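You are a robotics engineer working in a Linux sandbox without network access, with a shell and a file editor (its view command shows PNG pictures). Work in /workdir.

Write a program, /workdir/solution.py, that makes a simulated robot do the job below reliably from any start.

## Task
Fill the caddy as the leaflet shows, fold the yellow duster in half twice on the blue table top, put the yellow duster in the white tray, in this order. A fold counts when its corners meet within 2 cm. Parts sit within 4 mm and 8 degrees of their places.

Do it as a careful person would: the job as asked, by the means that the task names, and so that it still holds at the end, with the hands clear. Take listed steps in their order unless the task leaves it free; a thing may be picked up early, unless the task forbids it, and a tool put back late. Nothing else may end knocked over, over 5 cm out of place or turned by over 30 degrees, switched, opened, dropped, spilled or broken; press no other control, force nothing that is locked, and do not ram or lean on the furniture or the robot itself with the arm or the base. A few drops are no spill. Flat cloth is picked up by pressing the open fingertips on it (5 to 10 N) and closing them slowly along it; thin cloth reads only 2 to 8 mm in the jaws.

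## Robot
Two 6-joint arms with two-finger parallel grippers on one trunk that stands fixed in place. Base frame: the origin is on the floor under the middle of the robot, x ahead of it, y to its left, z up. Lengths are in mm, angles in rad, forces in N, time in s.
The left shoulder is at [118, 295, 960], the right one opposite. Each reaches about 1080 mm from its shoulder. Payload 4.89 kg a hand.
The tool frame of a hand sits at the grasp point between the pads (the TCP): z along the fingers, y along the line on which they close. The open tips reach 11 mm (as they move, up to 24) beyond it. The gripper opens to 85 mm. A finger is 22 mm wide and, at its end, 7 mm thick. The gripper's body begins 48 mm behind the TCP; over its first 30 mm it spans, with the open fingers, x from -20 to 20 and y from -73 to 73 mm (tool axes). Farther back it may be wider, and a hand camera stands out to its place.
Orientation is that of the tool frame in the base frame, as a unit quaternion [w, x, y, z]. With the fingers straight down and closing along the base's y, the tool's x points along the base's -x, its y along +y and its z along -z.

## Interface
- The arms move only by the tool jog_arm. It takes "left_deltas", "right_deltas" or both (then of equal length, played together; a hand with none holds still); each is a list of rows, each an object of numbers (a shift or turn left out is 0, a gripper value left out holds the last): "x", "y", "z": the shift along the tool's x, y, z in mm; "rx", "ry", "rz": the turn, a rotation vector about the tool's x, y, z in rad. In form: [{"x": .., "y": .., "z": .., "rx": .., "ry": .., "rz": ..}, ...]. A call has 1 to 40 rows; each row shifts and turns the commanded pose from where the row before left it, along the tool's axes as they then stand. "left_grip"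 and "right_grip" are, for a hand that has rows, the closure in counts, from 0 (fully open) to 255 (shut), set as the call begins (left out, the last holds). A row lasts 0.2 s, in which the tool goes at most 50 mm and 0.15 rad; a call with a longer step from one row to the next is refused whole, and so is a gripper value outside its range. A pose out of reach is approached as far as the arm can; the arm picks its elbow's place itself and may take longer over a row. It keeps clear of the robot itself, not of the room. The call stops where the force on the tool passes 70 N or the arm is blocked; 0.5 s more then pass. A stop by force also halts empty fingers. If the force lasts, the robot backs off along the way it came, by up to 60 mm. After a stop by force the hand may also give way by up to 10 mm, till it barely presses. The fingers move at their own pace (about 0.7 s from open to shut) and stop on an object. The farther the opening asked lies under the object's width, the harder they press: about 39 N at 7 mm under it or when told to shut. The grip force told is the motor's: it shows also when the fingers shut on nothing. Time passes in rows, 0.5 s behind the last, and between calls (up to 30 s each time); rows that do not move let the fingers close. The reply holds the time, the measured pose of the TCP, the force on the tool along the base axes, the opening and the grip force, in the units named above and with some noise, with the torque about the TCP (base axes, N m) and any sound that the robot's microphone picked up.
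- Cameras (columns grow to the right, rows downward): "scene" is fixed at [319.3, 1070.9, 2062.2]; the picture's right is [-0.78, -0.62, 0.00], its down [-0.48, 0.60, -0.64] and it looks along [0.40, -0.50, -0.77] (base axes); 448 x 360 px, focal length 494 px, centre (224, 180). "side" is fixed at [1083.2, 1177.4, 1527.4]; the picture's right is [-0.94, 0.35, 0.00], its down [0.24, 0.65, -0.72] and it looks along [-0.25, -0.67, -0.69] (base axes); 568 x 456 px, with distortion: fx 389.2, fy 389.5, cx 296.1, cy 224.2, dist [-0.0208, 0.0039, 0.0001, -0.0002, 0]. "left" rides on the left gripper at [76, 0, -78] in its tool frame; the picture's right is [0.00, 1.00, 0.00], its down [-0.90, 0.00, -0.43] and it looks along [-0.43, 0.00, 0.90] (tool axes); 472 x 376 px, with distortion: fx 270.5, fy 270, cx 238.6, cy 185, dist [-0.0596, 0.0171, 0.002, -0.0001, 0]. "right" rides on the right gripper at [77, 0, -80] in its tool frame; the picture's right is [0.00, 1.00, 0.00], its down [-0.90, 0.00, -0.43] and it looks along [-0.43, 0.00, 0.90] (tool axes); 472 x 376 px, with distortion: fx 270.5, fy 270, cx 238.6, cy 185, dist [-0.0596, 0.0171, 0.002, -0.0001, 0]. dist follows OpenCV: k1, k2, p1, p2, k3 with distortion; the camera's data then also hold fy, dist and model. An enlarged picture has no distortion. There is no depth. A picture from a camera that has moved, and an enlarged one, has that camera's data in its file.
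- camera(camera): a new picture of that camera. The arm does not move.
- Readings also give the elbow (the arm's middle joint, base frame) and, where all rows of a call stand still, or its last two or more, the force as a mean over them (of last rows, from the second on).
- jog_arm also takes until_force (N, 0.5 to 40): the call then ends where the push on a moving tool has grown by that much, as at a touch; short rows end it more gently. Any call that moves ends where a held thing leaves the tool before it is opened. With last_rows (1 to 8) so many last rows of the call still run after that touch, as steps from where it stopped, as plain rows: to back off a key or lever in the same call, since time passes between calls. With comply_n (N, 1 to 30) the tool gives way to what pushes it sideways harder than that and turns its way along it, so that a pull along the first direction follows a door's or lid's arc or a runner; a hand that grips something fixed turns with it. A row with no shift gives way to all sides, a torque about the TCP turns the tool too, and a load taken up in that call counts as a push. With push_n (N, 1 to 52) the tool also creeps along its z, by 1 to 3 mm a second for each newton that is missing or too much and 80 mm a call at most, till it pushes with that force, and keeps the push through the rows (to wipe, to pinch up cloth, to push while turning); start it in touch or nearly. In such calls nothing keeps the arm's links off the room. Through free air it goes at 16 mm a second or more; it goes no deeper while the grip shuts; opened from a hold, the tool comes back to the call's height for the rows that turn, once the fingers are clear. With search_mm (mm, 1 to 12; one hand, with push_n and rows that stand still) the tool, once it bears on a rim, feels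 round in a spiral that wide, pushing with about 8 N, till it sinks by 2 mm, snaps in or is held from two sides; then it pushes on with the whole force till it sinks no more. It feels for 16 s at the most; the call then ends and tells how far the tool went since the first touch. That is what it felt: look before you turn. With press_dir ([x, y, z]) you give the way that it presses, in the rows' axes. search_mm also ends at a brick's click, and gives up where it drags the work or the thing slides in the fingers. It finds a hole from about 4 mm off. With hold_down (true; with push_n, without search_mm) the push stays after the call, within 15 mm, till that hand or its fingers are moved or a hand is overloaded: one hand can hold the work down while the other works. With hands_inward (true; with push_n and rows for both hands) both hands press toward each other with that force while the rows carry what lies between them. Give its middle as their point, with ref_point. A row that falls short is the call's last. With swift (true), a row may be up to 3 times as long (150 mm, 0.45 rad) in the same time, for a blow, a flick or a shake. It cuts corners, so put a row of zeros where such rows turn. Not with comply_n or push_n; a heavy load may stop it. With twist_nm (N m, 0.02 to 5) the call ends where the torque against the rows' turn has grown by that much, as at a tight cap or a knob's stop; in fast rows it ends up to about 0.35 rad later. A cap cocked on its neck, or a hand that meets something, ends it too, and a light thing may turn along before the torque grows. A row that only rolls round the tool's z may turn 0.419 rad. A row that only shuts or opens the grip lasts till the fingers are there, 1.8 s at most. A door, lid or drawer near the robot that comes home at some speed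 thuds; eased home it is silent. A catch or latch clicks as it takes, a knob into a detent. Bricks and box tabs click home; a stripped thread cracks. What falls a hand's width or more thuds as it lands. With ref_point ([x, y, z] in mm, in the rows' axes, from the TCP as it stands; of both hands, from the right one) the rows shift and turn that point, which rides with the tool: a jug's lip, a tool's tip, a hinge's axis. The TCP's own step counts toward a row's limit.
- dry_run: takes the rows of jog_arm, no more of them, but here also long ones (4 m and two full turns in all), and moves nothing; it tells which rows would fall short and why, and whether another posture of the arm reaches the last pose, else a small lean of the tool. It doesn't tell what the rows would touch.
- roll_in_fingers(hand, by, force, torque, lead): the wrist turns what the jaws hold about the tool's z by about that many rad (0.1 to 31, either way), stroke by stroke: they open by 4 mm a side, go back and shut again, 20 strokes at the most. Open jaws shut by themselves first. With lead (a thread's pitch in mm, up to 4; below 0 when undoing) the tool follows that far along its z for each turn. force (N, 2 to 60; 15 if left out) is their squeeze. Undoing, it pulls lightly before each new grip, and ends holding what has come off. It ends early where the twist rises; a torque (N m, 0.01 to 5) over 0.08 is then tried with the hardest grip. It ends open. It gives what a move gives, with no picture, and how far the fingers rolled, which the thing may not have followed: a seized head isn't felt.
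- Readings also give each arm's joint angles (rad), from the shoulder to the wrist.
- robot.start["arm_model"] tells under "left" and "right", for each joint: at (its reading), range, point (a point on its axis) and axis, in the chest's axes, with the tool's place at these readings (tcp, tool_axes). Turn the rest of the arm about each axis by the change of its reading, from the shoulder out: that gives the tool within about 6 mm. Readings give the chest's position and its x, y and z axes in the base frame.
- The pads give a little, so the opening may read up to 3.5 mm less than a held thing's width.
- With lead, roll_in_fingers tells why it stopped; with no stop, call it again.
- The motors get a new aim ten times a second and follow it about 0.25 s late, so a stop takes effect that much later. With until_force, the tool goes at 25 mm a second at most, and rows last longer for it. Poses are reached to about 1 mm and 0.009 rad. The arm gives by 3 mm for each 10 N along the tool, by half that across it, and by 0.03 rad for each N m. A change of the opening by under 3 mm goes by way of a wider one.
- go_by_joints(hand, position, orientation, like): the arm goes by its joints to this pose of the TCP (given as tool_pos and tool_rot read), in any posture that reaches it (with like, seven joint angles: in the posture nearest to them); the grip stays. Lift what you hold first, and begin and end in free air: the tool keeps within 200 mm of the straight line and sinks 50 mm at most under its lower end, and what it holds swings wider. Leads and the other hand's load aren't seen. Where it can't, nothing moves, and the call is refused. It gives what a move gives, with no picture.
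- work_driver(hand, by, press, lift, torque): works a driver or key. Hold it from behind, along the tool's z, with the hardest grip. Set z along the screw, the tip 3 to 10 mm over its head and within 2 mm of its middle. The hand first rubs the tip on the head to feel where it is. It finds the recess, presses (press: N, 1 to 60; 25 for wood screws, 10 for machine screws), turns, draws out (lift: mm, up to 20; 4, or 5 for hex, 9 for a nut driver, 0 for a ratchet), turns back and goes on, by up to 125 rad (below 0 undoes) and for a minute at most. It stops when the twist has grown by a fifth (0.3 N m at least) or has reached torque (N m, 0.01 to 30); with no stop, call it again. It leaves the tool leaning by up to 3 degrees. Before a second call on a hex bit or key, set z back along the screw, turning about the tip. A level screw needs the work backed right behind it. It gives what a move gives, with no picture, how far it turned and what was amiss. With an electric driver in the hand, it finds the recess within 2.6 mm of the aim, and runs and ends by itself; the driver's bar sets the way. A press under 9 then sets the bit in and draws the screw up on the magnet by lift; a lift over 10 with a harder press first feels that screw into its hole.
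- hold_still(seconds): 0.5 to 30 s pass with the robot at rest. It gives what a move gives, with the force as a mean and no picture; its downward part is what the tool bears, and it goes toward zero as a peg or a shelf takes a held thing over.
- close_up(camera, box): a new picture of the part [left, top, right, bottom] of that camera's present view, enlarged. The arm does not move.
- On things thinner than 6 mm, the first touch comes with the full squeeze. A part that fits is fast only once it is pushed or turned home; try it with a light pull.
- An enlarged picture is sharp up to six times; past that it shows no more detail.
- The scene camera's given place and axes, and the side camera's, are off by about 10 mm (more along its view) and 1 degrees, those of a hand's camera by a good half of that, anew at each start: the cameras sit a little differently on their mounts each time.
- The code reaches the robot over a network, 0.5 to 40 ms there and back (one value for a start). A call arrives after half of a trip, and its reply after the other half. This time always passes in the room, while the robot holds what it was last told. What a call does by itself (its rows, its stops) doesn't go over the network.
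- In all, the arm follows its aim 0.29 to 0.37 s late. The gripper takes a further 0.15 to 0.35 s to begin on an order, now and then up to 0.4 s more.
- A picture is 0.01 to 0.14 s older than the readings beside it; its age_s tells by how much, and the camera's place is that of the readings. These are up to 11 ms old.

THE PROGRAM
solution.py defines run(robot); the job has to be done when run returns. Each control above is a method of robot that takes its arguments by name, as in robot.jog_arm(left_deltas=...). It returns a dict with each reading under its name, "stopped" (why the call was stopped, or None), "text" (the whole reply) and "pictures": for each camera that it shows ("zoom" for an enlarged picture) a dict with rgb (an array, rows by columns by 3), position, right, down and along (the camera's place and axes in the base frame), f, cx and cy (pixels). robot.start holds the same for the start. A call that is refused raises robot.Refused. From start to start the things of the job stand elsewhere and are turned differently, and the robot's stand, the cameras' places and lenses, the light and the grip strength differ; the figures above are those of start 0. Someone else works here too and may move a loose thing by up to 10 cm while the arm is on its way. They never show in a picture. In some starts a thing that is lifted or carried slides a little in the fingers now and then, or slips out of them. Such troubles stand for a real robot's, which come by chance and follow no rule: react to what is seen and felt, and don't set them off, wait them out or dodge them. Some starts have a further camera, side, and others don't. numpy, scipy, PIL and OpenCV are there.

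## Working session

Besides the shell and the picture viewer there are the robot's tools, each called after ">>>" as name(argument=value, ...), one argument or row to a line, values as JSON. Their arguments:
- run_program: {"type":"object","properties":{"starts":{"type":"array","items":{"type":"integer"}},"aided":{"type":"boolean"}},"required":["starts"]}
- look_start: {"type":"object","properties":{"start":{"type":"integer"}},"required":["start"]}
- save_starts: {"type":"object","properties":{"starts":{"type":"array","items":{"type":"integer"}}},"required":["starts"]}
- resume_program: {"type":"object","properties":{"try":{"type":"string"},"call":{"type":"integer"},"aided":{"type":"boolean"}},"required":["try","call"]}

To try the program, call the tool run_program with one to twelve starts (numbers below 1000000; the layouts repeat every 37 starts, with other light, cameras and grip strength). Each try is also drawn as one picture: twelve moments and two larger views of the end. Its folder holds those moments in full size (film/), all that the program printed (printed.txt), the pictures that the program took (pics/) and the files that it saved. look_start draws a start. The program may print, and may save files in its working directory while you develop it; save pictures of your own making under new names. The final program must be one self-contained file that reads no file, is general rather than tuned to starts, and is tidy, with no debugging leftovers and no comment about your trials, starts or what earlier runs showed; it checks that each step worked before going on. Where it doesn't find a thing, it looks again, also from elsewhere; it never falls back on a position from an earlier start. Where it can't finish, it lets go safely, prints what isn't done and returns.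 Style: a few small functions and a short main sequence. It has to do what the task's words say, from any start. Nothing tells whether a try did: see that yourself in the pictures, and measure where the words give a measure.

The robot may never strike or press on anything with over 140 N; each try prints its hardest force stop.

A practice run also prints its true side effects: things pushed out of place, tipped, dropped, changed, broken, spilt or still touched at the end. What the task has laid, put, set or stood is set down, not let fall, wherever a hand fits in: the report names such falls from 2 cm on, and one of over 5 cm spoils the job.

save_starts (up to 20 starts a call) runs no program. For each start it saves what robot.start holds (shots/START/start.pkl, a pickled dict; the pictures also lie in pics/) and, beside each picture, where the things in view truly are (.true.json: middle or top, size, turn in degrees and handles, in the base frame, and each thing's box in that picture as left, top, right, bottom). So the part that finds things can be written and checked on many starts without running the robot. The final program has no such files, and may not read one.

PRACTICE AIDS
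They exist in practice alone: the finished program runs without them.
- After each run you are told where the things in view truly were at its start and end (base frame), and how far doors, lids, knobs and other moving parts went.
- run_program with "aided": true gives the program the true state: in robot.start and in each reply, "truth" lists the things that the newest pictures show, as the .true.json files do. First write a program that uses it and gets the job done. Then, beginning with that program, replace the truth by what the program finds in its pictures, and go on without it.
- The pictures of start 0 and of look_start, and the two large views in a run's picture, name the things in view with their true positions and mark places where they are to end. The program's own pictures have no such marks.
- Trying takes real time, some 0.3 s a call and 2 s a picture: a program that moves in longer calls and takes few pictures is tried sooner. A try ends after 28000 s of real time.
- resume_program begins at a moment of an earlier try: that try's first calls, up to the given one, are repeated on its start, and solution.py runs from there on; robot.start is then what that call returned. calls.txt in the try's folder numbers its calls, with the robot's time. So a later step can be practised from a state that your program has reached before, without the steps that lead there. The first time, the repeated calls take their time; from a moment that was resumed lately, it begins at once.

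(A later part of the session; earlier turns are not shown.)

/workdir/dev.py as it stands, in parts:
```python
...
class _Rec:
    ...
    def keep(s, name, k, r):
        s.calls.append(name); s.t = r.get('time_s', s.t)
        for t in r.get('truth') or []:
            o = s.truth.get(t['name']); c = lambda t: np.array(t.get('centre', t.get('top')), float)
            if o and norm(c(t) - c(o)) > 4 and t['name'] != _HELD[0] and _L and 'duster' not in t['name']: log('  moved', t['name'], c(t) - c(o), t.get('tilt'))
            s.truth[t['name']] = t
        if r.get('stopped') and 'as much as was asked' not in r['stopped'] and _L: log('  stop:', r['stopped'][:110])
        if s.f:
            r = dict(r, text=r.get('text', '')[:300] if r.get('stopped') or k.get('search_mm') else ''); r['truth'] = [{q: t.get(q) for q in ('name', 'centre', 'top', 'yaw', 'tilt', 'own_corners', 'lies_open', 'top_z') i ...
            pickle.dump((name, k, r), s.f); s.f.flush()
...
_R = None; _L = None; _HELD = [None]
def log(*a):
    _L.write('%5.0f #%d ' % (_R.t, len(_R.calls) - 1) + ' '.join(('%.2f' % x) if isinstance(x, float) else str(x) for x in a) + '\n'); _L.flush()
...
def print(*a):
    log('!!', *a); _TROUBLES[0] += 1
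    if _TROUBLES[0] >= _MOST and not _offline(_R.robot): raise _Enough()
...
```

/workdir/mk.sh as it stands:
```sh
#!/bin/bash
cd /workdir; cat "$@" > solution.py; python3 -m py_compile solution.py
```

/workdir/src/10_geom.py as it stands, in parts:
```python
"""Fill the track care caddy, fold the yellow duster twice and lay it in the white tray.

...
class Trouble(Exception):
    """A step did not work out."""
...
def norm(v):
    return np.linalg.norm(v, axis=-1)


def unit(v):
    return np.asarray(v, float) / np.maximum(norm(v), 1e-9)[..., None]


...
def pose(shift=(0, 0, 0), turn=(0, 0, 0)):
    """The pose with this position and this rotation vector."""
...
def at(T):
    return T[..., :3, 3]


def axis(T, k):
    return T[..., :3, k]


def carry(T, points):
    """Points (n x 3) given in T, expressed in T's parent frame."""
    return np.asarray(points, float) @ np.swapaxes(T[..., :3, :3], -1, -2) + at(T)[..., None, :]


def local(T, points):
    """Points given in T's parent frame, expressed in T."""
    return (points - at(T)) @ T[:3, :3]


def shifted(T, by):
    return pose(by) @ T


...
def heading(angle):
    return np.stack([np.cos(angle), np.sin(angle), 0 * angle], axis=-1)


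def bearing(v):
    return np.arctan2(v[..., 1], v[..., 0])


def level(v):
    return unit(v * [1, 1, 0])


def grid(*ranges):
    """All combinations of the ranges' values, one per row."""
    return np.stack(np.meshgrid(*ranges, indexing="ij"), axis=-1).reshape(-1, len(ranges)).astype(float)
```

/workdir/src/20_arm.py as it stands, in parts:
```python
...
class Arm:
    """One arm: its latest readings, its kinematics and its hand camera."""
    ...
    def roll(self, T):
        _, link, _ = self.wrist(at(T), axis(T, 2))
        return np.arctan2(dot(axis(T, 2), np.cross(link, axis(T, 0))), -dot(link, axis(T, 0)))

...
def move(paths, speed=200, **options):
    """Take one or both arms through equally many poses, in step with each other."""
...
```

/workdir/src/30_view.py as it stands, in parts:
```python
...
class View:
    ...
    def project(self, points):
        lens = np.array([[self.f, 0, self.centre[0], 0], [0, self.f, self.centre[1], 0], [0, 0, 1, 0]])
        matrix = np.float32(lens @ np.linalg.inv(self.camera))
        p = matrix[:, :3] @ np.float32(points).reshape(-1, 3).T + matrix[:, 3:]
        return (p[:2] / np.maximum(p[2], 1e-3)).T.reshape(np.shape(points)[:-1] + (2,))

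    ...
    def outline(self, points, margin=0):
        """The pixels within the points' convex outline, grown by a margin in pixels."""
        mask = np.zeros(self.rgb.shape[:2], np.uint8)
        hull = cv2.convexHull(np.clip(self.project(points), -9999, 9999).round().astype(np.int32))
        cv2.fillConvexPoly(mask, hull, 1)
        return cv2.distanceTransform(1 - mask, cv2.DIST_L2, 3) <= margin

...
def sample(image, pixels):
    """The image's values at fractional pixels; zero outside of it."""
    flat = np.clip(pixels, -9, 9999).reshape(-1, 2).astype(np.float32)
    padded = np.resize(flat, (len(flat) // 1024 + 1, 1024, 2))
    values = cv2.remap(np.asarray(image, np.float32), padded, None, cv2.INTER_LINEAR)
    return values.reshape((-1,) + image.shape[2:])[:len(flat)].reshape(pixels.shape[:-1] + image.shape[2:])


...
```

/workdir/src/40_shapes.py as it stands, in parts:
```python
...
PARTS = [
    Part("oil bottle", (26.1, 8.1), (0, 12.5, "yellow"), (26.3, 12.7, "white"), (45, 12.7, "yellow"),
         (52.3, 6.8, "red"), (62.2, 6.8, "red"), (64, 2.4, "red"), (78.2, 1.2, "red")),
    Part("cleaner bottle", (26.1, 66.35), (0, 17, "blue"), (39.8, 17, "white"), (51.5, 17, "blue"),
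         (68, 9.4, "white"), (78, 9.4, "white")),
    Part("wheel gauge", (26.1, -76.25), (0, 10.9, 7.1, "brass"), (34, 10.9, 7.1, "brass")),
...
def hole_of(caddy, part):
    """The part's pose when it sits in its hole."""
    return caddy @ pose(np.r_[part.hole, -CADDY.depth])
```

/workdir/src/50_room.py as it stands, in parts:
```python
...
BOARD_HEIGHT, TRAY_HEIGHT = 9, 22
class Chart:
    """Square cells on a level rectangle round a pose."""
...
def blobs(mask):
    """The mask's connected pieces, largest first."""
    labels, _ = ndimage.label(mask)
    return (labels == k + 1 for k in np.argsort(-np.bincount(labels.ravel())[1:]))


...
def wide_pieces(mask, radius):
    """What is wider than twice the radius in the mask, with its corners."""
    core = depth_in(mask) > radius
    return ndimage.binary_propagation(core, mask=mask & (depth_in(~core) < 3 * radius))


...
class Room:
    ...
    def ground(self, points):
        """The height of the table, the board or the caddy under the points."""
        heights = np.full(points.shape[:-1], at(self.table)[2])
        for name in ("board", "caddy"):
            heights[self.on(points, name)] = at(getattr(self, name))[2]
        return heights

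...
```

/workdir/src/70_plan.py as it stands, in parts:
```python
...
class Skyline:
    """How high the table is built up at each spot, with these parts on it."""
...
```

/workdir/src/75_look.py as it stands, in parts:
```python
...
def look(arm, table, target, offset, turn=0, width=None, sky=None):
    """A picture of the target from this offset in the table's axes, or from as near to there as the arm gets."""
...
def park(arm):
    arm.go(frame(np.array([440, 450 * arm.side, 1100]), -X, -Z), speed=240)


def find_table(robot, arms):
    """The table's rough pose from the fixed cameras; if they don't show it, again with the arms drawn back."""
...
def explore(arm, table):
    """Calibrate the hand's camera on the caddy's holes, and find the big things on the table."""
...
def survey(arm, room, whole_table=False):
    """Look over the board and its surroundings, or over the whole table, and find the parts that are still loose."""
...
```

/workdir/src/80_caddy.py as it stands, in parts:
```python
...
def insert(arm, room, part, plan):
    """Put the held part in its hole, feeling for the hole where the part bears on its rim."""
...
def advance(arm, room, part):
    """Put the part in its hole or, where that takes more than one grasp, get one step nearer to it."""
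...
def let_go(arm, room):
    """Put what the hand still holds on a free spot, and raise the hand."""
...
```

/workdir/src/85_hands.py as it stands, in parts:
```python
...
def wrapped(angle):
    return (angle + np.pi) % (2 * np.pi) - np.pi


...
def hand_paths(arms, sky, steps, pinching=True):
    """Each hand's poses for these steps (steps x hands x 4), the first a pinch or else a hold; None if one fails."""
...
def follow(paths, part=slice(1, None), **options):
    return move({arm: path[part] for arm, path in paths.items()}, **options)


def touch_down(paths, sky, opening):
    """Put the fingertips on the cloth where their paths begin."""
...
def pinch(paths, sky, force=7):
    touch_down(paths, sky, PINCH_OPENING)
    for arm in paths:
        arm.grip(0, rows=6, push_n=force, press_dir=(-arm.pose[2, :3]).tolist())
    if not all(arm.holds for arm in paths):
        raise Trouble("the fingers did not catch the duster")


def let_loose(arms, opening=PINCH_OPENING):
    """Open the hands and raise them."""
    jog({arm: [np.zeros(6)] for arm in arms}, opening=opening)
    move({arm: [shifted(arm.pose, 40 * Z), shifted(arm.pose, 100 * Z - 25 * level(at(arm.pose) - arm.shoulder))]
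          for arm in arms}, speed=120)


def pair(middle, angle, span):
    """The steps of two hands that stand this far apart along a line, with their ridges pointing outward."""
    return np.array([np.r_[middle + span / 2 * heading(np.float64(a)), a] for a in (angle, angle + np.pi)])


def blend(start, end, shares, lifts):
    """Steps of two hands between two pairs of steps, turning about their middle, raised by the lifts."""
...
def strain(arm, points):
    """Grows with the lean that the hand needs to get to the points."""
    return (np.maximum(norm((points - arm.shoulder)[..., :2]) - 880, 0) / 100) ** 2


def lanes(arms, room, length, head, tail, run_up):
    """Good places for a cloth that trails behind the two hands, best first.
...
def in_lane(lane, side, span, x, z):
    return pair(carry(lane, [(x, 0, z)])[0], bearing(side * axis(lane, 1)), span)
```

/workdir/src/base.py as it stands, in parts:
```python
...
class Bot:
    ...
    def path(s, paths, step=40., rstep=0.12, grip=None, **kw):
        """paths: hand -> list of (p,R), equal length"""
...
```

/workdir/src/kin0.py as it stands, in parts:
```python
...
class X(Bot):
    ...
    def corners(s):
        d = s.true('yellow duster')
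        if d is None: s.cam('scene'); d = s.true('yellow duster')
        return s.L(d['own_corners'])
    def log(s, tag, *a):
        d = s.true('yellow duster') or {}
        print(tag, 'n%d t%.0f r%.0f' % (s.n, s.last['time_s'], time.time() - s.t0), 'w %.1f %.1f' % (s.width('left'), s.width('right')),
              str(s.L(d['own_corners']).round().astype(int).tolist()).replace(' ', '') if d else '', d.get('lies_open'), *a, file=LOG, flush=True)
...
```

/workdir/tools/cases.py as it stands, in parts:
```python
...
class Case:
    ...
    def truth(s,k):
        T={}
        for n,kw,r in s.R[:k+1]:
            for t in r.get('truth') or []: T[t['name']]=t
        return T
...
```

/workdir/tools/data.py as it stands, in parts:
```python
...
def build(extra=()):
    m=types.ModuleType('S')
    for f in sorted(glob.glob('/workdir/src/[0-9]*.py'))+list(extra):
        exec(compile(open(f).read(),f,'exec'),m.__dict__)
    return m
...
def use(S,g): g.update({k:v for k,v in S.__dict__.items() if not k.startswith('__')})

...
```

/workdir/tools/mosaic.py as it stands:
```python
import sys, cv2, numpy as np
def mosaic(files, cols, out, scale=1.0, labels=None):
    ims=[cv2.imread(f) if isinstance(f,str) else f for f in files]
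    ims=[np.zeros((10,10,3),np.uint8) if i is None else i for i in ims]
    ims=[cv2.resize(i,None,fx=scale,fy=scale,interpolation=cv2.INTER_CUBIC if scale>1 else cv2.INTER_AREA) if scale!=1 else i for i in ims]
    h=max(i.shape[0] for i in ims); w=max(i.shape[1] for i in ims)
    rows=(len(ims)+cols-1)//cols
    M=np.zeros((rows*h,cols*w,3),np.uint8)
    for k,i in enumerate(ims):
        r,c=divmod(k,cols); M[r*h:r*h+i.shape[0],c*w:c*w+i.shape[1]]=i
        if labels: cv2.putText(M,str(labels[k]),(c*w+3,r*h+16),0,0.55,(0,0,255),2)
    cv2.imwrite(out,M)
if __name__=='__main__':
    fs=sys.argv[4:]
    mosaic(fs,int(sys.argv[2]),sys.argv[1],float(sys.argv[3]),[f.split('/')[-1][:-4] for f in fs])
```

```bash
cd /workdir; cat > src/90_duster.py <<'E'
# ---------------------------------------------------------------- the duster

DUSTER = 325


def see_duster(arms, room, sky, near):
    """The duster's outline, from pictures taken above a spot near it."""
    park(arms[1])
    views = [look(arms[0], room.table, near + room.table[:3, :3] @ (x, y, 0), (-50, 0, 370), sky=sky)
             for x, y in ((-90, -100), (90, -100), (90, 100), (-90, 100))]
    chart = Chart(shifted(room.table, near - at(room.table) + 3 * Z), (400, 400), 1.5)
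    total = weight = 0
    for view in views:
        pixels = view.project(chart.points)
        seen = sample(view.clear, pixels) * unit(at(view.camera) - chart.points)[..., 2] ** 30
        total, weight = total + seen * sample(view.shows["yellow"], pixels), weight + seen
    mask = next(blobs(wide_pieces(total > 0.5 * weight, 12 / chart.cell)), None)
    if mask is None:
        raise Trouble("the duster was not found")
    cells = max(cv2.findContours(np.uint8(mask), cv2.RETR_EXTERNAL, cv2.CHAIN_APPROX_NONE)[0], key=len)[:, 0]
    return chart.points[cells[:, 1], cells[:, 0]] - 3 * Z


def area(outline):
    return cv2.contourArea(np.float32(outline[:, :2]))


def four_corners(outline):
    """The outline's points that reach farthest into the corners of the smallest rectangle round it."""
    angle = np.radians(cv2.minAreaRect(np.float32(outline[:, :2]))[2])
    return outline[np.argmax(outline @ heading(angle + np.pi / 4 + np.arange(4) * np.pi / 2).T, axis=0)]


def on_ground(room, points, ridges):
    """Steps with the fingertips on whatever lies under these points."""
    return np.c_[points[..., :2], room.ground(points), ridges]


def effort(arms, steps):
    """How far the hands must stretch for these steps, and how much the arms cross."""
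    steps = np.array(steps)[..., :3]
    crossing = unit(steps[:, 0] - steps[:, -1]) @ unit(arms[-1].shoulder - arms[0].shoulder)
    return sum(strain(arm, steps[:, k]).max() for k, arm in enumerate(arms)) + 8 * max(crossing.max(), 0)


def easiest(arms, sky, ways):
    """The hands' paths for the easiest of these ways, each a list of steps, that they can go; and its number."""
    for k in np.argsort([effort(arms, steps) for steps in ways])[:12]:
        paths = hand_paths(arms, sky, ways[k])
        if paths:
            return paths, k
    raise Trouble("the hands cannot get to the duster")


def laying(lane, side, span, length, splay=0):
    if splay:
        return [in_lane(lane, side, span, x, z) for x, z in ((-length - 30, length + 30), (-length - 30, length - splay), (-length / 2, length / 2.6), (0, 12))]
    return [in_lane(lane, side, span, x, z) for x, z in ((-length - 75, length + 20), (-length - 5, length - 25), (-length / 2, length / 2 - 8), (0, 12))]


def spread(arms, room, sky, grips, span, length, head, tail, force=7, splay=0, stretch=False):
    """Take the duster at two places, lift it, and draw it onto the table."""
    ways = []
    for lane, side in lanes(arms, room, length, head, tail, 75)[:4]:
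        for start in (grips, grips[::-1]):
            down = laying(lane, side, span, length, splay)
            first = in_lane(lane, side, min(span, norm(grips[0, :3] - grips[1, :3]) + 60), -length - 75, length + 50)
            ways.append([start, *blend(start, first, (0, 0.25, 0.6, 1), (80, 0.55 * length, 0.35 * length, 0)), *down])
    paths, k = easiest(arms, sky, ways)
    log('way', k, local(room.table, ways[k][0][:, :3]).round(), local(room.table, ways[k][-1][:, :3]).round(), [np.degrees(np.arccos(-paths[a][:, 2, 2].clip(-1, 1))).round() for a in arms])
    pinch(paths, sky, force); note('pinched')
    follow(paths, slice(1, 5), speed=160); note('lifted')
    if stretch:
        u = level(at(arms[0].pose) - at(arms[1].pose))
        for _ in range(14):
            move({arms[0]: [shifted(arms[0].pose, 10 * u)], arms[1]: [shifted(arms[1].pose, -10 * u)]}, speed=50)
            pull = (arms[1].force - arms[0].force) @ u / 2
            log('  span', norm(np.subtract(*[carry(a.pose, [24 * Z])[0] for a in arms])), pull)
            if pull > 2.5: break
    follow(paths, slice(5, 6), speed=120); note('hung')
    follow(paths, slice(6, None), speed=110); note('laid')
    let_loose(arms)


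def folding(room, corners, targets, inset, short):
    """The steps that take two corners over onto their targets."""
    ahead = level((targets - corners).mean(axis=0))
    inward, inward_end = (level(ends[::-1] - ends) for ends in (corners, targets))
    start = on_ground(room, corners + inset * ahead + 20 * inward, bearing(-inward))
    end = on_ground(room, targets - short * ahead + 20 * inward_end, bearing(-inward_end))
    return [start, *blend(start, end, (0.02, 0.17, 0.35, 0.55, 0.8, 0.96, 1), (25, 75, 112, 115, 75, 28, 12))]


def fold(arms, room, sky, corners, inset=10, short=10):
    """Fold along the long sides; returns the corners that were folded onto."""
    choices = [np.roll(order, k, axis=0) for order in (corners, corners[::-1]) for k in range(4)]
    choices = [c for c in choices if norm(c[0] - c[3]) > 0.75 * DUSTER]
    paths, k = easiest(arms, sky, [folding(room, c[:2], c[:1:-1], inset, short) for c in choices])
    log('fold', local(room.table, choices[k])[:, :2].round().tolist(), [np.degrees(np.arccos(-paths[a][[0, -1], 2, 2].clip(-1, 1))).round() for a in arms])
    pinch(paths, sky); note('pinched')
    follow(paths, speed=100); note('over')
    let_loose(arms)
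    return choices[k][:1:-1]


def fold_single(arm, room, sky, corners, inset=10, short=10):
    choices = [np.roll(corners, k, axis=0) for k in range(4)]
    ways = []
    for c in [c for c in choices if norm(c[0] - c[3]) > 0.75 * DUSTER]:
        steps = np.array(folding(room, c[:2], c[:1:-1], inset, short))
        ways.append(np.c_[steps[..., :3].mean(axis=1), steps[:, 0, 3]][:, None])
    paths, k = easiest([arm], sky, ways)
    pinch(paths, sky); note('pinched')
    follow(paths, speed=100); note('over')
    let_loose([arm])


def slide(arms, room, sky, corners, force=4):
    """Press on the folded strip with both hands and slide it to where both can fold it."""
    sides = sorted(np.diff(corners, axis=0)[:2], key=norm)
    ways = []
    for lane, _ in lanes(arms, room, DUSTER - 15, DUSTER / 4, DUSTER / 4, 0)[:4]:
        for old, new in grid([0, np.pi], [0, np.pi]):
            start = pair(corners.mean(axis=0), bearing(sides[1]) + old, 220)
            end = pair(carry(lane, [(15 - DUSTER / 2, 0, 0)])[0], bearing(axis(lane, 0)) + new, 220)
            ways.append(blend(start, end, np.linspace(0, 1, 6), np.zeros(6)))
    paths, k = easiest(arms, sky, ways)
    log('slide', local(room.table, ways[k][0][:, :3]).round().tolist(), local(room.table, ways[k][-1][:, :3]).round().tolist())
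    touch_down(paths, sky, 20)
    for arm in arms:
        paths[arm] = shifted(paths[arm], (at(arm.pose) - at(paths[arm][0]))[2] * Z)
    follow(paths, speed=50, push_n=force); note('slid')
    let_loose(arms, 20)
    return ways[k][-1][:, :3].mean(axis=0)


def put_in_tray(arms, room, sky, corners, open_corner, inset=22):
    """Take the folded duster by its four corners and lay it in the tray."""
    outward = level(open_corner - corners.mean(axis=0))
    start = on_ground(room, (open_corner - inset * outward)[None], bearing(outward))[0]
    length, ways = DUSTER / np.sqrt(2) - inset, []
    for turn in np.pi / 4 + np.arange(4) * np.pi / 2:
        lane = room.tray @ pose((4 - TRAY_HEIGHT) * Z, turn * Z)
        ridge = start[3] + wrapped(bearing(axis(lane, 0)) - start[3])
        end = DUSTER / np.sqrt(8) - inset
        stops = carry(lane, [(end - length - 25, 0, length + 50), (end - length - 20, 0, length + 5), (end - length + 25, 0, length - 30), (end, 0, 12)])
        up = [start + (0, 0, 40, 0), start + np.r_[-100 * outward + (length + 50) * Z, 0]]
        ways.append(np.r_[[start], up, np.c_[stops, np.full(4, ridge)]][:, None])
    for arm in sorted(arms, key=lambda arm: strain(arm, np.array([start[:3], at(room.tray)])).sum()):
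        try:
            paths, k = easiest([arm], sky, ways)
        except Trouble:
            continue
        if arm is not arms[0]:
            park(arms[0])
        pinch(paths, sky); note('pinched')
        follow(paths, slice(1, 4), speed=130); note('hung')
        follow(paths, slice(4, None), speed=80); note('laid')
        return let_loose([arm], 30)
    raise Trouble("the hands cannot get to the duster")
E
cat > exp.py <<'E'

# ======== experiment
import os
def ticket():
    for k in range(99):
        try: os.mkdir('/tmp/queue/%d' % k); return k
        except FileExistsError: pass
_room = _arms = None
def true_corners(): return np.array(_R.truth['yellow duster']['own_corners'], float)
def note(tag):
    d = _R.truth.get('yellow duster') or {}
    log(tag, 'w %.1f %.1f' % (_arms[0].opening, _arms[1].opening), str(local(_room.table, true_corners()).round().astype(int).tolist()).replace(' ', ''), d.get('lies_open'))
VARIANTS = [dict(splay=s, inset=i, short=sh, two=t) for s, i, sh, t in [
    (0, 10, 10, 'slide'), (70, 10, 10, 'single'), (70, 22, 22, 'slide'), (0, 22, 22, 'relay'), (110, 10, 10, 'relay'), (70, 4, 4, 'slide'),
    (40, 22, 22, 'single'), (110, 16, 16, 'slide'), (40, 10, 10, 'slide'), (70, 16, 16, 'relay')]]
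def _run(robot):
    global _room, _arms
    V = VARIANTS[ticket() % len(VARIANTS)]; log(V)
    readings = dict(robot.start)
    arms = [Arm(robot, name, readings) for name in ("left", "right")]
    table = find_table(robot, arms)
    arms = _arms = sorted(arms, key=lambda arm: norm(arm.shoulder - at(table)))
    main = arms[0]
    park(arms[1])
    room = _room = explore(main, table)
    survey(main, room)
    for part in PARTS:
        for _ in range(4):
            if part.placed or local(room.table, np.array(_R.truth[part.name]['centre']))[1] > 185: break
            try: advance(main, room, part)
            except Trouble as t: log(t); let_go(main, room); survey(main, room)
    room.duster[:] = False
    sky = Skyline(room, PARTS)
    def see(near=None):
        o = see_duster(arms, room, sky, true_corners().mean(axis=0) * [1, 1, 0] + sky.base * Z if near is None else near)
        note('seen %.2f' % (area(o) / DUSTER ** 2)); return o
    def grips_at(points, outs, inset=18): return on_ground(room, points - inset * outs, bearing(outs))
    def attempt(f, *a, **k):
        try: return f(*a, **k)
        except Trouble as t: log('!!', t); note('trouble'); let_loose(arms); return False
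    o = see(carry(room.table, [(-157, -55, 0)])[0])
    flat = False
    for k in range(5):
        C = true_corners(); mid = o.mean(axis=0)
        if area(o) < 0.36 * DUSTER ** 2:
            exposed = np.array([norm((o - c)[:, :2]).min() for c in C]); i = np.argsort(exposed)[:2]
            outs = np.array([level(c - o[norm((o - c)[:, :2]) < 45].mean(axis=0)) if e < 20 else level(c - mid) for c, e in zip(C[i], exposed[i])])
            if abs(i[0] - i[1]) == 2: attempt(spread, arms, room, sky, grips_at(C[i], outs), 410, 215, 230, 0, splay=V['splay'], stretch=k == 0)
            else: attempt(spread, arms, room, sky, grips_at(C[i], outs), 290, 310, 162, 162)
        else:
            exposed = np.array([norm((o - c)[:, :2]).min() for c in C])
            cost = [exposed[j] + exposed[j - 1] - min(norm(C[j] - C[j - 1]), 310) + 3 * min(effort(arms, [C[[j, j - 1]]]), effort(arms, [C[[j - 1, j]]])) for j in range(4)]
            j = int(np.argmin(cost)); P = C[[j, j - 1]]; log('pair', j, exposed)
            outs = np.array([level(c - o[norm((o - c)[:, :2]) < 45 + e].mean(axis=0)) for c, e in zip(P, exposed[[j, j - 1]])])
            g = grips_at(P, outs, 22); g[:, 3] = bearing(P - P[::-1])
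            attempt(spread, arms, room, sky, g, 285, 310, 162, 162, force=7 if k < 2 else 3)
        o = see()
        if area(o) > 0.93 * DUSTER ** 2: break
    else: return
    Q = four_corners(o); log('quad', local(room.table, Q)[:, :2].round().tolist())
    attempt(fold, arms, room, sky, Q, V['inset'], V['short'])
    o = see(Q.mean(axis=0)); Q = four_corners(o); log('quad', local(room.table, Q)[:, :2].round().tolist())
    if area(o) > 0.62 * DUSTER ** 2: return
    if V['two'] == 'single':
        attempt(fold_single, main, room, sky, Q, V['inset'], V['short'])
    else:
        if V['two'] == 'slide': near = attempt(slide, arms, room, sky, Q)
        else:
            P = min((Q[[j, j - 1]] for j in range(4) if norm(Q[j] - Q[j - 1]) < 240), key=lambda P: norm(P.mean(axis=0) - arms[1].shoulder))
            ahead = level(Q.mean(axis=0) - P.mean(axis=0))
            attempt(spread, arms, room, sky, on_ground(room, P + V['inset'] * ahead + 20 * level(P[::-1] - P), bearing(P - P[::-1])), norm(P[0] - P[1]) - 40, 310, 81, 81)
        o = see(); Q = four_corners(o); log('quad', local(room.table, Q)[:, :2].round().tolist())
        attempt(fold, arms, room, sky, Q, V['inset'], V['short'])
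    o = see(Q.mean(axis=0)); Q = four_corners(o); log('quad', local(room.table, Q)[:, :2].round().tolist())
    if area(o) > 0.4 * DUSTER ** 2: return
    attempt(put_in_tray, arms, room, sky, Q, Q[norm(Q - true_corners().mean(axis=0)).argmin()])
    see(at(room.tray) * [1, 1, 0] + sky.base * Z)
E
./mk.sh src/[0-9]*.py dev.py exp.py; cat > /tmp/a.py <<'E'
import sys,time; sys.path.insert(0,'tools')
from data import *
from cases import *
S=build(); use(S,globals())
np.set_printoptions(suppress=True,precision=0,linewidth=200)
class Done(Exception): pass
def stop(*a,**k): raise Done()
S.log=print; S.pinch=stop; S.touch_down=stop; S.park=lambda a:0
def tr(f,*a,**k):
    t=time.time()
    try: f(*a,**k)
    except Done: print('  ok %.1f'%(time.time()-t))
    except Trouble as e: print('  FAIL',f.__name__,e)
for n in (117,134):
    c=Case(S,n); room=c.room; arms=[c.arm,c.helper]; room.duster[:]=False
    for p in PARTS: p.pose=hole_of(room.caddy,p)
    sky=Skyline(room,PARTS); W=lambda *p:carry(room.table,[(x,y,0) for x,y in p]); a=bearing(axis(room.table,0))
    tr(spread,arms,room,sky,on_ground(room,W((-215,22),(-85,-88)),a+np.radians([130,-30])),410,215,230,0,splay=70)
    P=W((-270,-140),(28,-136)) if n==117 else W((-270,75),(28,64))
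    tr(spread,arms,room,sky,on_ground(room,P,bearing(P-P[::-1])),285,310,162,162)
    tr(fold,arms,room,sky,W((-283,-190),(42,-190),(42,135),(-283,135)))
    for y0,y1 in((-190,-28),(-28,135)):
        Q=W((-283,y0),(42,y0),(42,y1),(-283,y1))
        tr(slide,arms,room,sky,Q); tr(fold_single,arms[0],room,sky,Q); tr(fold,arms,room,sky,Q)
    tr(fold,arms,room,sky,W((-280,-190),(-118,-190),(-118,135),(-280,135)))
    Q=W((-280,-190),(-118,-190),(-118,-28),(-280,-28))
    for q in Q: tr(put_in_tray,arms,room,sky,Q,q)
E
python3 /tmp/a.py
```

```text
way 1 [[ -85.  -88.    0.]
 [-215.   22.    0.]] [[  25. -133.   12.]
 [-265.  157.   12.]] [array([7., 7., 7., 0., 0., 0., 0., 0., 0.]), array([23., 21., 15.,  7.,  0.,  0.,  0.,  0.,  7.])]
  ok 1.3
way 5 [[  28. -136.    0.]
 [-270. -140.    0.]] [[  54.   59.   12.]
 [-222.  133.   12.]] [array([ 0.,  0.,  0.,  0.,  0.,  0.,  0.,  0., 15.]), array([15., 15., 23., 30., 30., 30., 23., 15., 15.])]
  ok 1.1
fold [[42.0, 135.0], [-283.0, 135.0], [-283.0, -190.0], [42.0, -190.0]] [array([0., 0.]), array([ 7., 21.])]
  ok 0.3
slide [[-10.0, -109.0, 0.0], [-231.0, -109.0, 0.0]] [[-192.0, -143.0, 0.0], [-192.0, 77.0, 0.0]]
  ok 0.9
  ok 0.0
  FAIL fold the hands cannot get to the duster
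slide [[-10.0, 54.0, 0.0], [-231.0, 54.0, 0.0]] [[-204.0, -138.0, 0.0], [-204.0, 82.0, 0.0]]
  ok 0.9
  ok 0.0
  FAIL fold the hands cannot get to the duster
fold [[-118.0, 135.0], [-280.0, 135.0], [-280.0, -190.0], [-118.0, -190.0]] [array([30., 23.]), array([15., 23.])]
  ok 0.4
  ok 0.0
  ok 0.0
  ok 0.0
  ok 0.0
way 2 [[-215.   22.    0.]
 [ -85.  -88.    0.]] [[   7.  118.   12.]
 [-198. -238.   12.]] [array([15.,  0.,  0.,  0.,  0.,  0.,  0.,  0.,  0.]), array([15., 15., 15.,  0.,  0.,  0.,  0.,  0.,  0.])]
  ok 1.5
way 5 [[  28.   64.    0.]
 [-270.   75.    0.]] [[  49.   66.   12.]
 [ -25. -210.   12.]] [array([ 7.,  7.,  0.,  0.,  0.,  0.,  0.,  0., 15.]), array([15., 15.,  0.,  0.,  0.,  0.,  0.,  0., 15.])]
  ok 1.4
fold [[42.0, 135.0], [-283.0, 135.0], [-283.0, -190.0], [42.0, -190.0]] [array([ 7., 21.]), array([15.,  7.])]
  ok 0.3
slide [[-11.0, -109.0, 0.0], [-231.0, -109.0, 0.0]] [[-192.0, 82.0, 0.0], [-192.0, -138.0, 0.0]]
  ok 1.2
  ok 0.0
fold [[42.0, -28.0], [42.0, -190.0], [-283.0, -190.0], [-283.0, -28.0]] [array([15., 15.]), array([30., 23.])]
  ok 0.3
slide [[-10.0, 54.0, 0.0], [-231.0, 54.0, 0.0]] [[-192.0, 82.0, 0.0], [-192.0, -138.0, 0.0]]
  ok 1.2
  ok 0.0
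  FAIL fold the hands cannot get to the duster
fold [[-118.0, 135.0], [-280.0, 135.0], [-280.0, -190.0], [-118.0, -190.0]] [array([23., 26.]), array([23., 23.])]
  ok 0.3
  ok 0.0
  ok 0.0
  ok 0.0
  ok 0.0
```

```bash
cd /workdir; rm -rf /tmp/queue; mkdir /tmp/queue; chmod 777 /tmp/queue
```

```text
(no output)
```

>>> run_program(
  starts=[154,165,176,163,168,170,151,174,191,213],
  aided=true,
)

```text
start 154: the program ran to its end; ended at 395 s after 223 calls; force stops 0; side effects: none; picture: runs/019_start154/film.png
truly, at the start (base frame, mm): cleaner bottle middle [900.0, -203.0, 788.0], turned -135.0 degrees; oil bottle middle [791.0, -444.0, 779.0], turned 134.0 degrees; graphite tube middle [852.0, -251.0, 794.0], turned -135.0 degrees; wheel gauge middle [679.0, -229.0, 751.0], turned -119.0 degrees; grease pot middle [821.0, -313.0, 766.0], turned 53.0 degrees; abrasive block middle [791.0, -185.0, 765.0], turned -135.0 degrees; wheel brush middle [755.0, -232.0, 767.0], turned 135.0 degrees; yellow duster middle [614.0, -480.0, 758.0], its own corners [[661.0, -491.0, 741.0], [646.0, -570.0, 763.0], [553.0, -424.0, 741.0], [628.0, -368.0, 741.0]], 23% lying open; blue table top top [764.0, -551.0, 740.0], turned -135.0 degrees; white tray inside top [416.0, -746.0, 744.0], turned -168.0 degrees; white tray middle [416.0, -746.0, 751.0], turned -168.0 degrees; model shunter middle [633.0, 654.0, 794.0], turned -45.0 degrees
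truly, at the end (base frame, mm): cleaner bottle middle [902.0, -205.0, 788.0], turned -135.0 degrees; oil bottle middle [959.0, -351.0, 796.0], turned 152.0 degrees; graphite tube middle [854.0, -252.0, 794.0], turned -134.0 degrees; wheel gauge middle [900.0, -410.0, 774.0], turned 46.0 degrees; grease pot middle [824.0, -315.0, 766.0], turned 53.0 degrees; abrasive block middle [792.0, -187.0, 765.0], turned -135.0 degrees; wheel brush middle [757.0, -234.0, 767.0], turned 135.0 degrees; yellow duster middle [664.0, -460.0, 742.0], its own corners [[448.0, -405.0, 725.0], [614.0, -689.0, 741.0], [885.0, -523.0, 747.0], [699.0, -253.0, 750.0]], 93% lying open; blue table top top [764.0, -551.0, 740.0], turned -135.0 degrees; white tray inside top [416.0, -746.0, 744.0], turned -168.0 degrees; small parts board middle [876.0, -281.0, 744.0], turned -135.0 degrees; track care caddy middle [935.0, -339.0, 760.0], turned -135.0 degrees; model shunter middle [633.0, 654.0, 794.0], turned -45.0 degrees

start 165: the program ran to its end; ended at 459 s after 275 calls; force stops 0; side effects: none; picture: runs/019_start165/film.png
truly, at the start (base frame, mm): cleaner bottle middle [726.0, -237.0, 788.0], turned -160.0 degrees; oil bottle middle [655.0, -151.0, 752.0], turned 45.0 degrees; graphite tube middle [817.0, -215.0, 794.0], turned -135.0 degrees; wheel gauge middle [822.0, -261.0, 766.0], turned 83.0 degrees; grease pot middle [761.0, -304.0, 766.0], turned 12.0 degrees; abrasive block middle [614.0, -270.0, 756.0], turned 98.0 degrees; wheel brush middle [725.0, -129.0, 764.0], turned 136.0 degrees; yellow duster middle [579.0, -444.0, 758.0], its own corners [[626.0, -456.0, 741.0], [610.0, -535.0, 763.0], [518.0, -388.0, 741.0], [592.0, -332.0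, 741.0]], 23% lying open; blue table top top [729.0, -516.0, 740.0], turned -135.0 degrees; white tray inside top [361.0, -677.0, 744.0], turned -129.0 degrees; white tray middle [361.0, -677.0, 751.0], turned -129.0 degrees
truly, at the end (base frame, mm): cleaner bottle middle [726.0, -237.0, 788.0], turned -160.0 degrees; oil bottle middle [655.0, -151.0, 752.0], turned 45.0 degrees; graphite tube middle [817.0, -215.0, 794.0], turned -135.0 degrees; wheel gauge middle [822.0, -261.0, 766.0], turned 83.0 degrees; grease pot middle [925.0, -236.0, 774.0], turned 10.0 degrees; abrasive block middle [882.0, -280.0, 773.0], turned -135.0 degrees; wheel brush middle [725.0, -129.0, 764.0], turned 136.0 degrees; yellow duster middle [613.0, -463.0, 746.0], its own corners [[523.0, -511.0, 741.0], [663.0, -640.0, 774.0], [437.0, -415.0, 743.0], [675.0, -246.0, 741.0]], 50% lying open; blue table top top [729.0, -516.0, 740.0], turned -135.0 degrees; white tray inside top [361.0, -677.0, 744.0], turned -129.0 degrees; small parts board middle [838.0, -244.0, 744.0], turned -135.0 degrees; track care caddy middle [897.0, -302.0, 760.0], turned -135.0 degrees; model shunter middle [597.0, 690.0, 794.0], turned -45.0 degrees

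start 176: the program ran to its end; ended at 529 s after 291 calls; force stops 0; side effects: none; picture: runs/019_start176/film.png
truly, at the start (base frame, mm): cleaner bottle middle [899.0, -133.0, 788.0], turned -135.0 degrees; oil bottle middle [721.0, -155.0, 788.0], turned -78.0 degrees; graphite tube middle [852.0, -180.0, 794.0], turned -135.0 degrees; wheel gauge middle [659.0, -189.0, 757.0], turned 5.0 degrees; grease pot middle [822.0, -239.0, 766.0], turned 89.0 degrees; abrasive block middle [791.0, -114.0, 765.0], turned -135.0 degrees; wheel brush middle [763.0, -298.0, 748.0], turned 154.0 degrees; yellow duster middle [614.0, -409.0, 758.0], its own corners [[661.0, -421.0, 741.0], [646.0, -499.0, 763.0], [553.0, -353.0, 741.0], [628.0, -297.0, 741.0]], 23% lying open; blue table top top [764.0, -481.0, 740.0], turned -135.0 degrees; white tray inside top [435.0, -663.0, 744.0], turned -148.0 degrees; white tray middle [435.0, -663.0, 751.0], turned -148.0 degrees
truly, at the end (base frame, mm): cleaner bottle middle [900.0, -133.0, 788.0], turned -135.0 degrees; oil bottle middle [721.0, -155.0, 788.0], turned -78.0 degrees; graphite tube middle [852.0, -180.0, 794.0], turned -135.0 degrees; wheel gauge middle [897.0, -338.0, 774.0], turned -135.0 degrees; grease pot middle [823.0, -239.0, 766.0], turned 89.0 degrees; abrasive block middle [791.0, -114.0, 765.0], turned -135.0 degrees; wheel brush middle [868.0, -293.0, 775.0], turned -135.0 degrees; yellow duster middle [634.0, -394.0, 745.0], its own corners [[543.0, -454.0, 741.0], [654.0, -614.0, 741.0], [514.0, -369.0, 741.0], [665.0, -179.0, 754.0]], 54% lying open; blue table top top [764.0, -481.0, 740.0], turned -135.0 degrees; white tray inside top [435.0, -663.0, 744.0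], turned -148.0 degrees; small parts board middle [873.0, -208.0, 744.0], turned -135.0 degrees; track care caddy middle [932.0, -267.0, 760.0], turned -135.0 degrees

start 163: the program ran to its end; ended at 432 s after 244 calls; force stops 0; side effects: none; picture: runs/019_start163/film.png
truly, at the start (base frame, mm): cleaner bottle middle [593.0, 442.0, 779.0], turned -50.0 degrees; oil bottle middle [611.0, 381.0, 779.0], turned -110.0 degrees; graphite tube middle [730.0, 525.0, 794.0], turned -90.0 degrees; wheel gauge middle [678.0, 523.0, 766.0], turned 179.0 degrees; grease pot middle [706.0, 424.0, 766.0], turned 86.0 degrees; abrasive block middle [617.0, 504.0, 765.0], turned -155.0 degrees; wheel brush middle [604.0, 748.0, 758.0], turned -70.0 degrees; yellow duster middle [723.0, 195.0, 758.0], its own corners [[765.0, 220.0, 741.0], [810.0, 153.0, 763.0], [641.0, 191.0, 741.0], [654.0, 284.0, 741.0]], 23% lying open; blue table top top [880.0, 250.0, 740.0], turned -90.0 degrees; white tray inside top [815.0, -98.0, 744.0], turned -80.0 degrees; white tray middle [815.0, -98.0, 751.0], turned -80.0 degrees
truly, at the end (base frame, mm): cleaner bottle middle [593.0, 442.0, 779.0], turned -50.0 degrees; oil bottle middle [873.0, 527.0, 796.0], turned -67.0 degrees; graphite tube middle [730.0, 525.0, 794.0], turned -90.0 degrees; wheel gauge middle [678.0, 523.0, 766.0], turned 180.0 degrees; grease pot middle [819.0, 585.0, 774.0], turned 96.0 degrees; abrasive block middle [617.0, 504.0, 765.0], turned -155.0 degrees; wheel brush middle [604.0, 748.0, 758.0], turned -70.0 degrees; yellow duster middle [698.0, 399.0, 757.0], its own corners [[739.0, 496.0, 753.0], [552.0, 337.0, 681.0], [776.0, 488.0, 769.0], [820.0, 435.0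, 775.0]], 24% lying open; blue table top top [880.0, 250.0, 740.0], turned -90.0 degrees; white tray inside top [815.0, -98.0, 744.0], turned -80.0 degrees; small parts board middle [765.0, 520.0, 744.0], turned -90.0 degrees; track care caddy middle [847.0, 520.0, 760.0], turned -90.0 degrees

start 168: the program ran to its end; ended at 500 s after 275 calls; force stops 0; side effects: none; picture: runs/019_start168/film.png
truly, at the start (base frame, mm): cleaner bottle middle [780.0, 592.0, 788.0], turned -90.0 degrees; oil bottle middle [666.0, 479.0, 788.0], turned 108.0 degrees; graphite tube middle [780.0, 525.0, 794.0], turned -90.0 degrees; wheel gauge middle [772.0, 483.0, 766.0], turned -57.0 degrees; grease pot middle [669.0, 350.0, 757.0], turned 162.0 degrees; abrasive block middle [748.0, 412.0, 765.0], turned -179.0 degrees; wheel brush middle [815.0, 450.0, 767.0], turned 92.0 degrees; yellow duster middle [773.0, 195.0, 758.0], its own corners [[815.0, 220.0, 741.0], [860.0, 153.0, 763.0], [691.0, 191.0, 741.0], [704.0, 284.0, 741.0]], 23% lying open; blue table top top [930.0, 250.0, 740.0], turned -90.0 degrees; white tray inside top [854.0, -81.0, 744.0], turned -119.0 degrees; white tray middle [854.0, -81.0, 751.0], turned -119.0 degrees; small parts board middle [815.0, 520.0, 744.0], turned -90.0 degrees
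truly, at the end (base frame, mm): cleaner bottle middle [780.0, 592.0, 788.0], turned -90.0 degrees; oil bottle middle [666.0, 479.0, 788.0], turned 108.0 degrees; graphite tube middle [780.0, 525.0, 794.0], turned -90.0 degrees; wheel gauge middle [772.0, 483.0, 766.0], turned -58.0 degrees; grease pot middle [871.0, 586.0, 774.0], turned 171.0 degrees; abrasive block middle [871.0, 523.0, 773.0], turned -90.0 degrees; wheel brush middle [815.0, 450.0, 767.0], turned 92.0 degrees; yellow duster middle [796.0, 199.0, 748.0], its own corners [[716.0, 152.0, 741.0], [749.0, -16.0, 741.0], [732.0, 147.0, 741.0], [966.0, 348.0, 762.0]], 33% lying open; blue table top top [930.0, 250.0, 740.0], turned -90.0 degrees; white tray inside top [854.0, -81.0, 744.0], turned -119.0 degrees; small parts board middle [815.0, 520.0, 744.0], turned -90.0 degrees; track care caddy middle [898.0, 520.0, 760.0], turned -90.0 degrees

start 170: the program ran to its end; ended at 468 s after 256 calls; force stops 0; side effects: none; picture: runs/019_start170/film.png
truly, at the start (base frame, mm): cleaner bottle middle [830.0, 542.0, 788.0], turned -90.0 degrees; oil bottle middle [724.0, 366.0, 788.0], turned -9.0 degrees; graphite tube middle [830.0, 475.0, 794.0], turned -90.0 degrees; wheel gauge middle [871.0, 392.0, 766.0], turned -2.0 degrees; grease pot middle [730.0, 429.0, 766.0], turned -8.0 degrees; abrasive block middle [959.0, 297.0, 756.0], turned -47.0 degrees; wheel brush middle [787.0, 475.0, 767.0], turned -90.0 degrees; yellow duster middle [823.0, 145.0, 758.0], its own corners [[865.0, 170.0, 741.0], [910.0, 103.0, 763.0], [741.0, 141.0, 741.0], [754.0, 234.0, 741.0]], 23% lying open; blue table top top [980.0, 200.0, 740.0], turned -90.0 degrees; white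 tray inside top [906.0, -172.0, 744.0], turned -87.0 degrees
truly, at the end (base frame, mm): cleaner bottle middle [830.0, 542.0, 788.0], turned -90.0 degrees; oil bottle middle [974.0, 479.0, 796.0], turned -3.0 degrees; graphite tube middle [830.0, 475.0, 794.0], turned -90.0 degrees; wheel gauge middle [871.0, 392.0, 766.0], turned -2.0 degrees; grease pot middle [730.0, 429.0, 766.0], turned -8.0 degrees; abrasive block middle [920.0, 475.0, 773.0], turned -90.0 degrees; wheel brush middle [787.0, 475.0, 767.0], turned -90.0 degrees; yellow duster middle [821.0, 147.0, 755.0], its own corners [[879.0, 171.0, 741.0], [915.0, 137.0, 768.0], [732.0, 139.0, 741.0], [725.0, 235.0, 741.0]], 25% lying open; blue table top top [980.0, 200.0, 740.0], turned -90.0 degrees; white tray inside top [906.0, -172.0, 744.0], turned -87.0 degrees; small parts board middle [865.0, 470.0, 744.0], turned -90.0 degrees; track care caddy middle [948.0, 470.0, 760.0], turned -90.0 degrees

start 151: the program ran to its end; ended at 651 s after 340 calls; force stops 0; side effects: none; picture: runs/019_start151/film.png
truly, at the start (base frame, mm): cleaner bottle middle [803.0, 249.0, 779.0], turned 68.0 degrees; oil bottle middle [635.0, 267.0, 752.0], turned 179.0 degrees; graphite tube middle [730.0, 425.0, 794.0], turned -90.0 degrees; wheel gauge middle [623.0, 369.0, 766.0], turned -119.0 degrees; grease pot middle [740.0, 367.0, 766.0], turned 95.0 degrees; abrasive block middle [640.0, 428.0, 765.0], turned -90.0 degrees; wheel brush middle [687.0, 425.0, 767.0], turned -90.0 degrees; yellow duster middle [723.0, 95.0, 758.0], its own corners [[765.0, 120.0, 741.0], [810.0, 53.0, 763.0], [641.0, 91.0, 741.0], [654.0, 184.0, 741.0]], 23% lying open; blue table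 top top [880.0, 150.0, 740.0], turned -90.0 degrees; white tray inside top [815.0, -184.0, 744.0], turned -116.0 degrees; small parts board middle [765.0, 420.0, 744.0], turned -90.0 degrees; track care caddy middle [848.0, 420.0, 760.0], turned -90.0 degrees; track rubber middle [340.0, 770.0, 760.0], turned 15.0 degrees; white tray middle [815.0, -184.0, 751.0], turned -116.0 degrees
truly, at the end (base frame, mm): cleaner bottle middle [875.0, 486.0, 796.0], turned 98.0 degrees; oil bottle middle [875.0, 427.0, 796.0], turned -142.0 degrees; graphite tube middle [730.0, 425.0, 794.0], turned -90.0 degrees; wheel gauge middle [623.0, 369.0, 766.0], turned -119.0 degrees; grease pot middle [740.0, 367.0, 766.0], turned 95.0 degrees; abrasive block middle [640.0, 428.0, 765.0], turned -90.0 degrees; wheel brush middle [687.0, 425.0, 767.0], turned -90.0 degrees; yellow duster middle [711.0, 140.0, 745.0], its own corners [[595.0, 251.0, 743.0], [618.0, -65.0, 756.0], [618.0, 239.0, 746.0], [920.0, 247.0, 741.0]], 51% lying open; blue table top top [880.0, 150.0, 740.0], turned -90.0 degrees; white tray inside top [815.0, -184.0, 744.0], turned -116.0 degrees; small parts board middle [765.0, 420.0, 744.0], turned -90.0 degrees; track care caddy middle [848.0, 420.0, 760.0], turned -90.0 degrees

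start 174: the program ran to its end; ended at 795 s after 417 calls; force stops 0; side effects: none; picture: runs/019_start174/film.png
truly, at the start (base frame, mm): cleaner bottle middle [723.0, 381.0, 788.0], turned -98.0 degrees; oil bottle middle [713.0, 276.0, 779.0], turned 117.0 degrees; graphite tube middle [780.0, 475.0, 794.0], turned -90.0 degrees; wheel gauge middle [700.0, 550.0, 766.0], turned -90.0 degrees; grease pot middle [780.0, 402.0, 766.0], turned -90.0 degrees; abrasive block middle [632.0, 389.0, 750.0], turned 98.0 degrees; wheel brush middle [668.0, 296.0, 758.0], turned -74.0 degrees; yellow duster middle [773.0, 145.0, 758.0], its own corners [[815.0, 170.0, 741.0], [860.0, 103.0, 763.0], [691.0, 141.0, 741.0], [704.0, 234.0, 741.0]], 23% lying open; blue table top top [930.0, 200.0, 740.0], turned -90.0 degrees; white tray inside top [799.0, -146.0, 744.0], turned -61.0 degrees; white tray middle [799.0, -146.0, 751.0], turned -61.0 degrees
truly, at the end (base frame, mm): cleaner bottle middle [918.0, 537.0, 796.0], turned -82.0 degrees; oil bottle middle [919.0, 479.0, 796.0], turned 135.0 degrees; graphite tube middle [780.0, 475.0, 794.0], turned -90.0 degrees; wheel gauge middle [700.0, 550.0, 766.0], turned -90.0 degrees; grease pot middle [781.0, 404.0, 766.0], turned -88.0 degrees; abrasive block middle [632.0, 389.0, 750.0], turned 98.0 degrees; wheel brush middle [866.0, 407.0, 775.0], turned -89.0 degrees; yellow duster middle [756.0, 171.0, 746.0], its own corners [[692.0, -1.0, 741.0], [755.0, -2.0, 741.0], [703.0, 326.0, 741.0], [639.0, 313.0, 741.0]], 51% lying open; blue table top top [930.0, 200.0, 740.0], turned -90.0 degrees; white tray inside top [799.0, -146.0, 744.0], turned -61.0 degrees; small parts board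 middle [815.0, 470.0, 744.0], turned -90.0 degrees; track care caddy middle [892.0, 471.0, 760.0], turned -89.0 degrees

start 191: the program ran to its end; ended at 708 s after 360 calls; force stops 0; side effects: none; picture: runs/019_start191/film.png
truly, at the start (base frame, mm): cleaner bottle middle [900.0, -203.0, 788.0], turned -135.0 degrees; oil bottle middle [791.0, -444.0, 779.0], turned 134.0 degrees; graphite tube middle [852.0, -251.0, 794.0], turned -135.0 degrees; wheel gauge middle [679.0, -229.0, 751.0], turned -119.0 degrees; grease pot middle [821.0, -313.0, 766.0], turned 53.0 degrees; abrasive block middle [791.0, -185.0, 765.0], turned -135.0 degrees; wheel brush middle [755.0, -232.0, 767.0], turned 135.0 degrees; yellow duster middle [614.0, -480.0, 758.0], its own corners [[661.0, -491.0, 741.0], [646.0, -570.0, 763.0], [553.0, -424.0, 741.0], [628.0, -368.0, 741.0]], 23% lying open; blue table top top [764.0, -551.0, 740.0], turned -135.0 degrees; white tray inside top [416.0, -746.0, 744.0], turned -168.0 degrees; white tray middle [416.0, -746.0, 751.0], turned -168.0 degrees
truly, at the end (base frame, mm): cleaner bottle middle [903.0, -203.0, 788.0], turned -136.0 degrees; oil bottle middle [957.0, -351.0, 796.0], turned 143.0 degrees; graphite tube middle [855.0, -250.0, 794.0], turned -136.0 degrees; wheel gauge middle [898.0, -410.0, 774.0], turned 44.0 degrees; grease pot middle [823.0, -312.0, 766.0], turned 52.0 degrees; abrasive block middle [793.0, -184.0, 765.0], turned -136.0 degrees; wheel brush middle [759.0, -229.0, 767.0], turned 134.0 degrees; yellow duster middle [411.0, -745.0, 759.0], its own corners [[323.0, -708.0, 745.0], [356.0, -730.0, 748.0], [452.0, -690.0, 778.0], [475.0, -675.0, 782.0]], 19%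 lying open; blue table top top [764.0, -551.0, 740.0], turned -135.0 degrees; white tray inside top [416.0, -746.0, 744.0], turned -168.0 degrees; white tray middle [416.0, -746.0, 751.0], turned -168.0 degrees

start 213: the program ran to its end; ended at 489 s after 264 calls; force stops 0; side effects: none; picture: runs/019_start213/film.png
truly, at the start (base frame, mm): cleaner bottle middle [899.0, -133.0, 788.0], turned -135.0 degrees; oil bottle middle [721.0, -155.0, 788.0], turned -78.0 degrees; graphite tube middle [852.0, -180.0, 794.0], turned -135.0 degrees; wheel gauge middle [659.0, -189.0, 757.0], turned 5.0 degrees; grease pot middle [822.0, -239.0, 766.0], turned 89.0 degrees; abrasive block middle [791.0, -114.0, 765.0], turned -135.0 degrees; wheel brush middle [763.0, -298.0, 748.0], turned 154.0 degrees; yellow duster middle [614.0, -409.0, 758.0], its own corners [[661.0, -421.0, 741.0], [646.0, -499.0, 763.0], [553.0, -353.0, 741.0], [628.0, -297.0, 741.0]], 23% lying open; blue table top top [764.0, -481.0, 740.0], turned -135.0 degrees; white tray inside top [435.0, -663.0, 744.0], turned -148.0 degrees; white tray middle [435.0, -663.0, 751.0], turned -148.0 degrees; green t-shirt middle [862.0, -621.0, 775.0], its own corners (two of the hem, then the upper outer ends) [[808.0, -561.0, 742.0], [875.0, -602.0, 741.0], [804.0, -702.0, 741.0], [871.0, -527.0, 743.0]], the middle of its top edge [890.0, -723.0, 742.0], 18% lying open; model shunter middle [633.0, 725.0, 794.0], turned -45.0 degrees
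truly, at the end (base frame, mm): cleaner bottle middle [899.0, -133.0, 788.0], turned -135.0 degrees; oil bottle middle [721.0, -155.0, 788.0], turned -78.0 degrees; graphite tube middle [852.0, -180.0, 794.0], turned -135.0 degrees; wheel gauge middle [894.0, -339.0, 774.0], turned -135.0 degrees; grease pot middle [822.0, -239.0, 766.0], turned 89.0 degrees; abrasive block middle [790.0, -114.0, 765.0], turned -135.0 degrees; wheel brush middle [864.0, -292.0, 775.0], turned -134.0 degrees; yellow duster middle [615.0, -409.0, 756.0], its own corners [[667.0, -426.0, 741.0], [661.0, -503.0, 770.0], [548.0, -353.0, 741.0], [605.0, -282.0, 741.0]], 25% lying open; blue table top top [764.0, -481.0, 740.0], turned -135.0 degrees; white tray inside top [435.0, -663.0, 744.0], turned -148.0 degrees; small parts board middle [873.0, -208.0, 744.0], turned -135.0 degrees; track care caddy middle [928.0, -266.0, 760.0], turned -135.0 degrees
```

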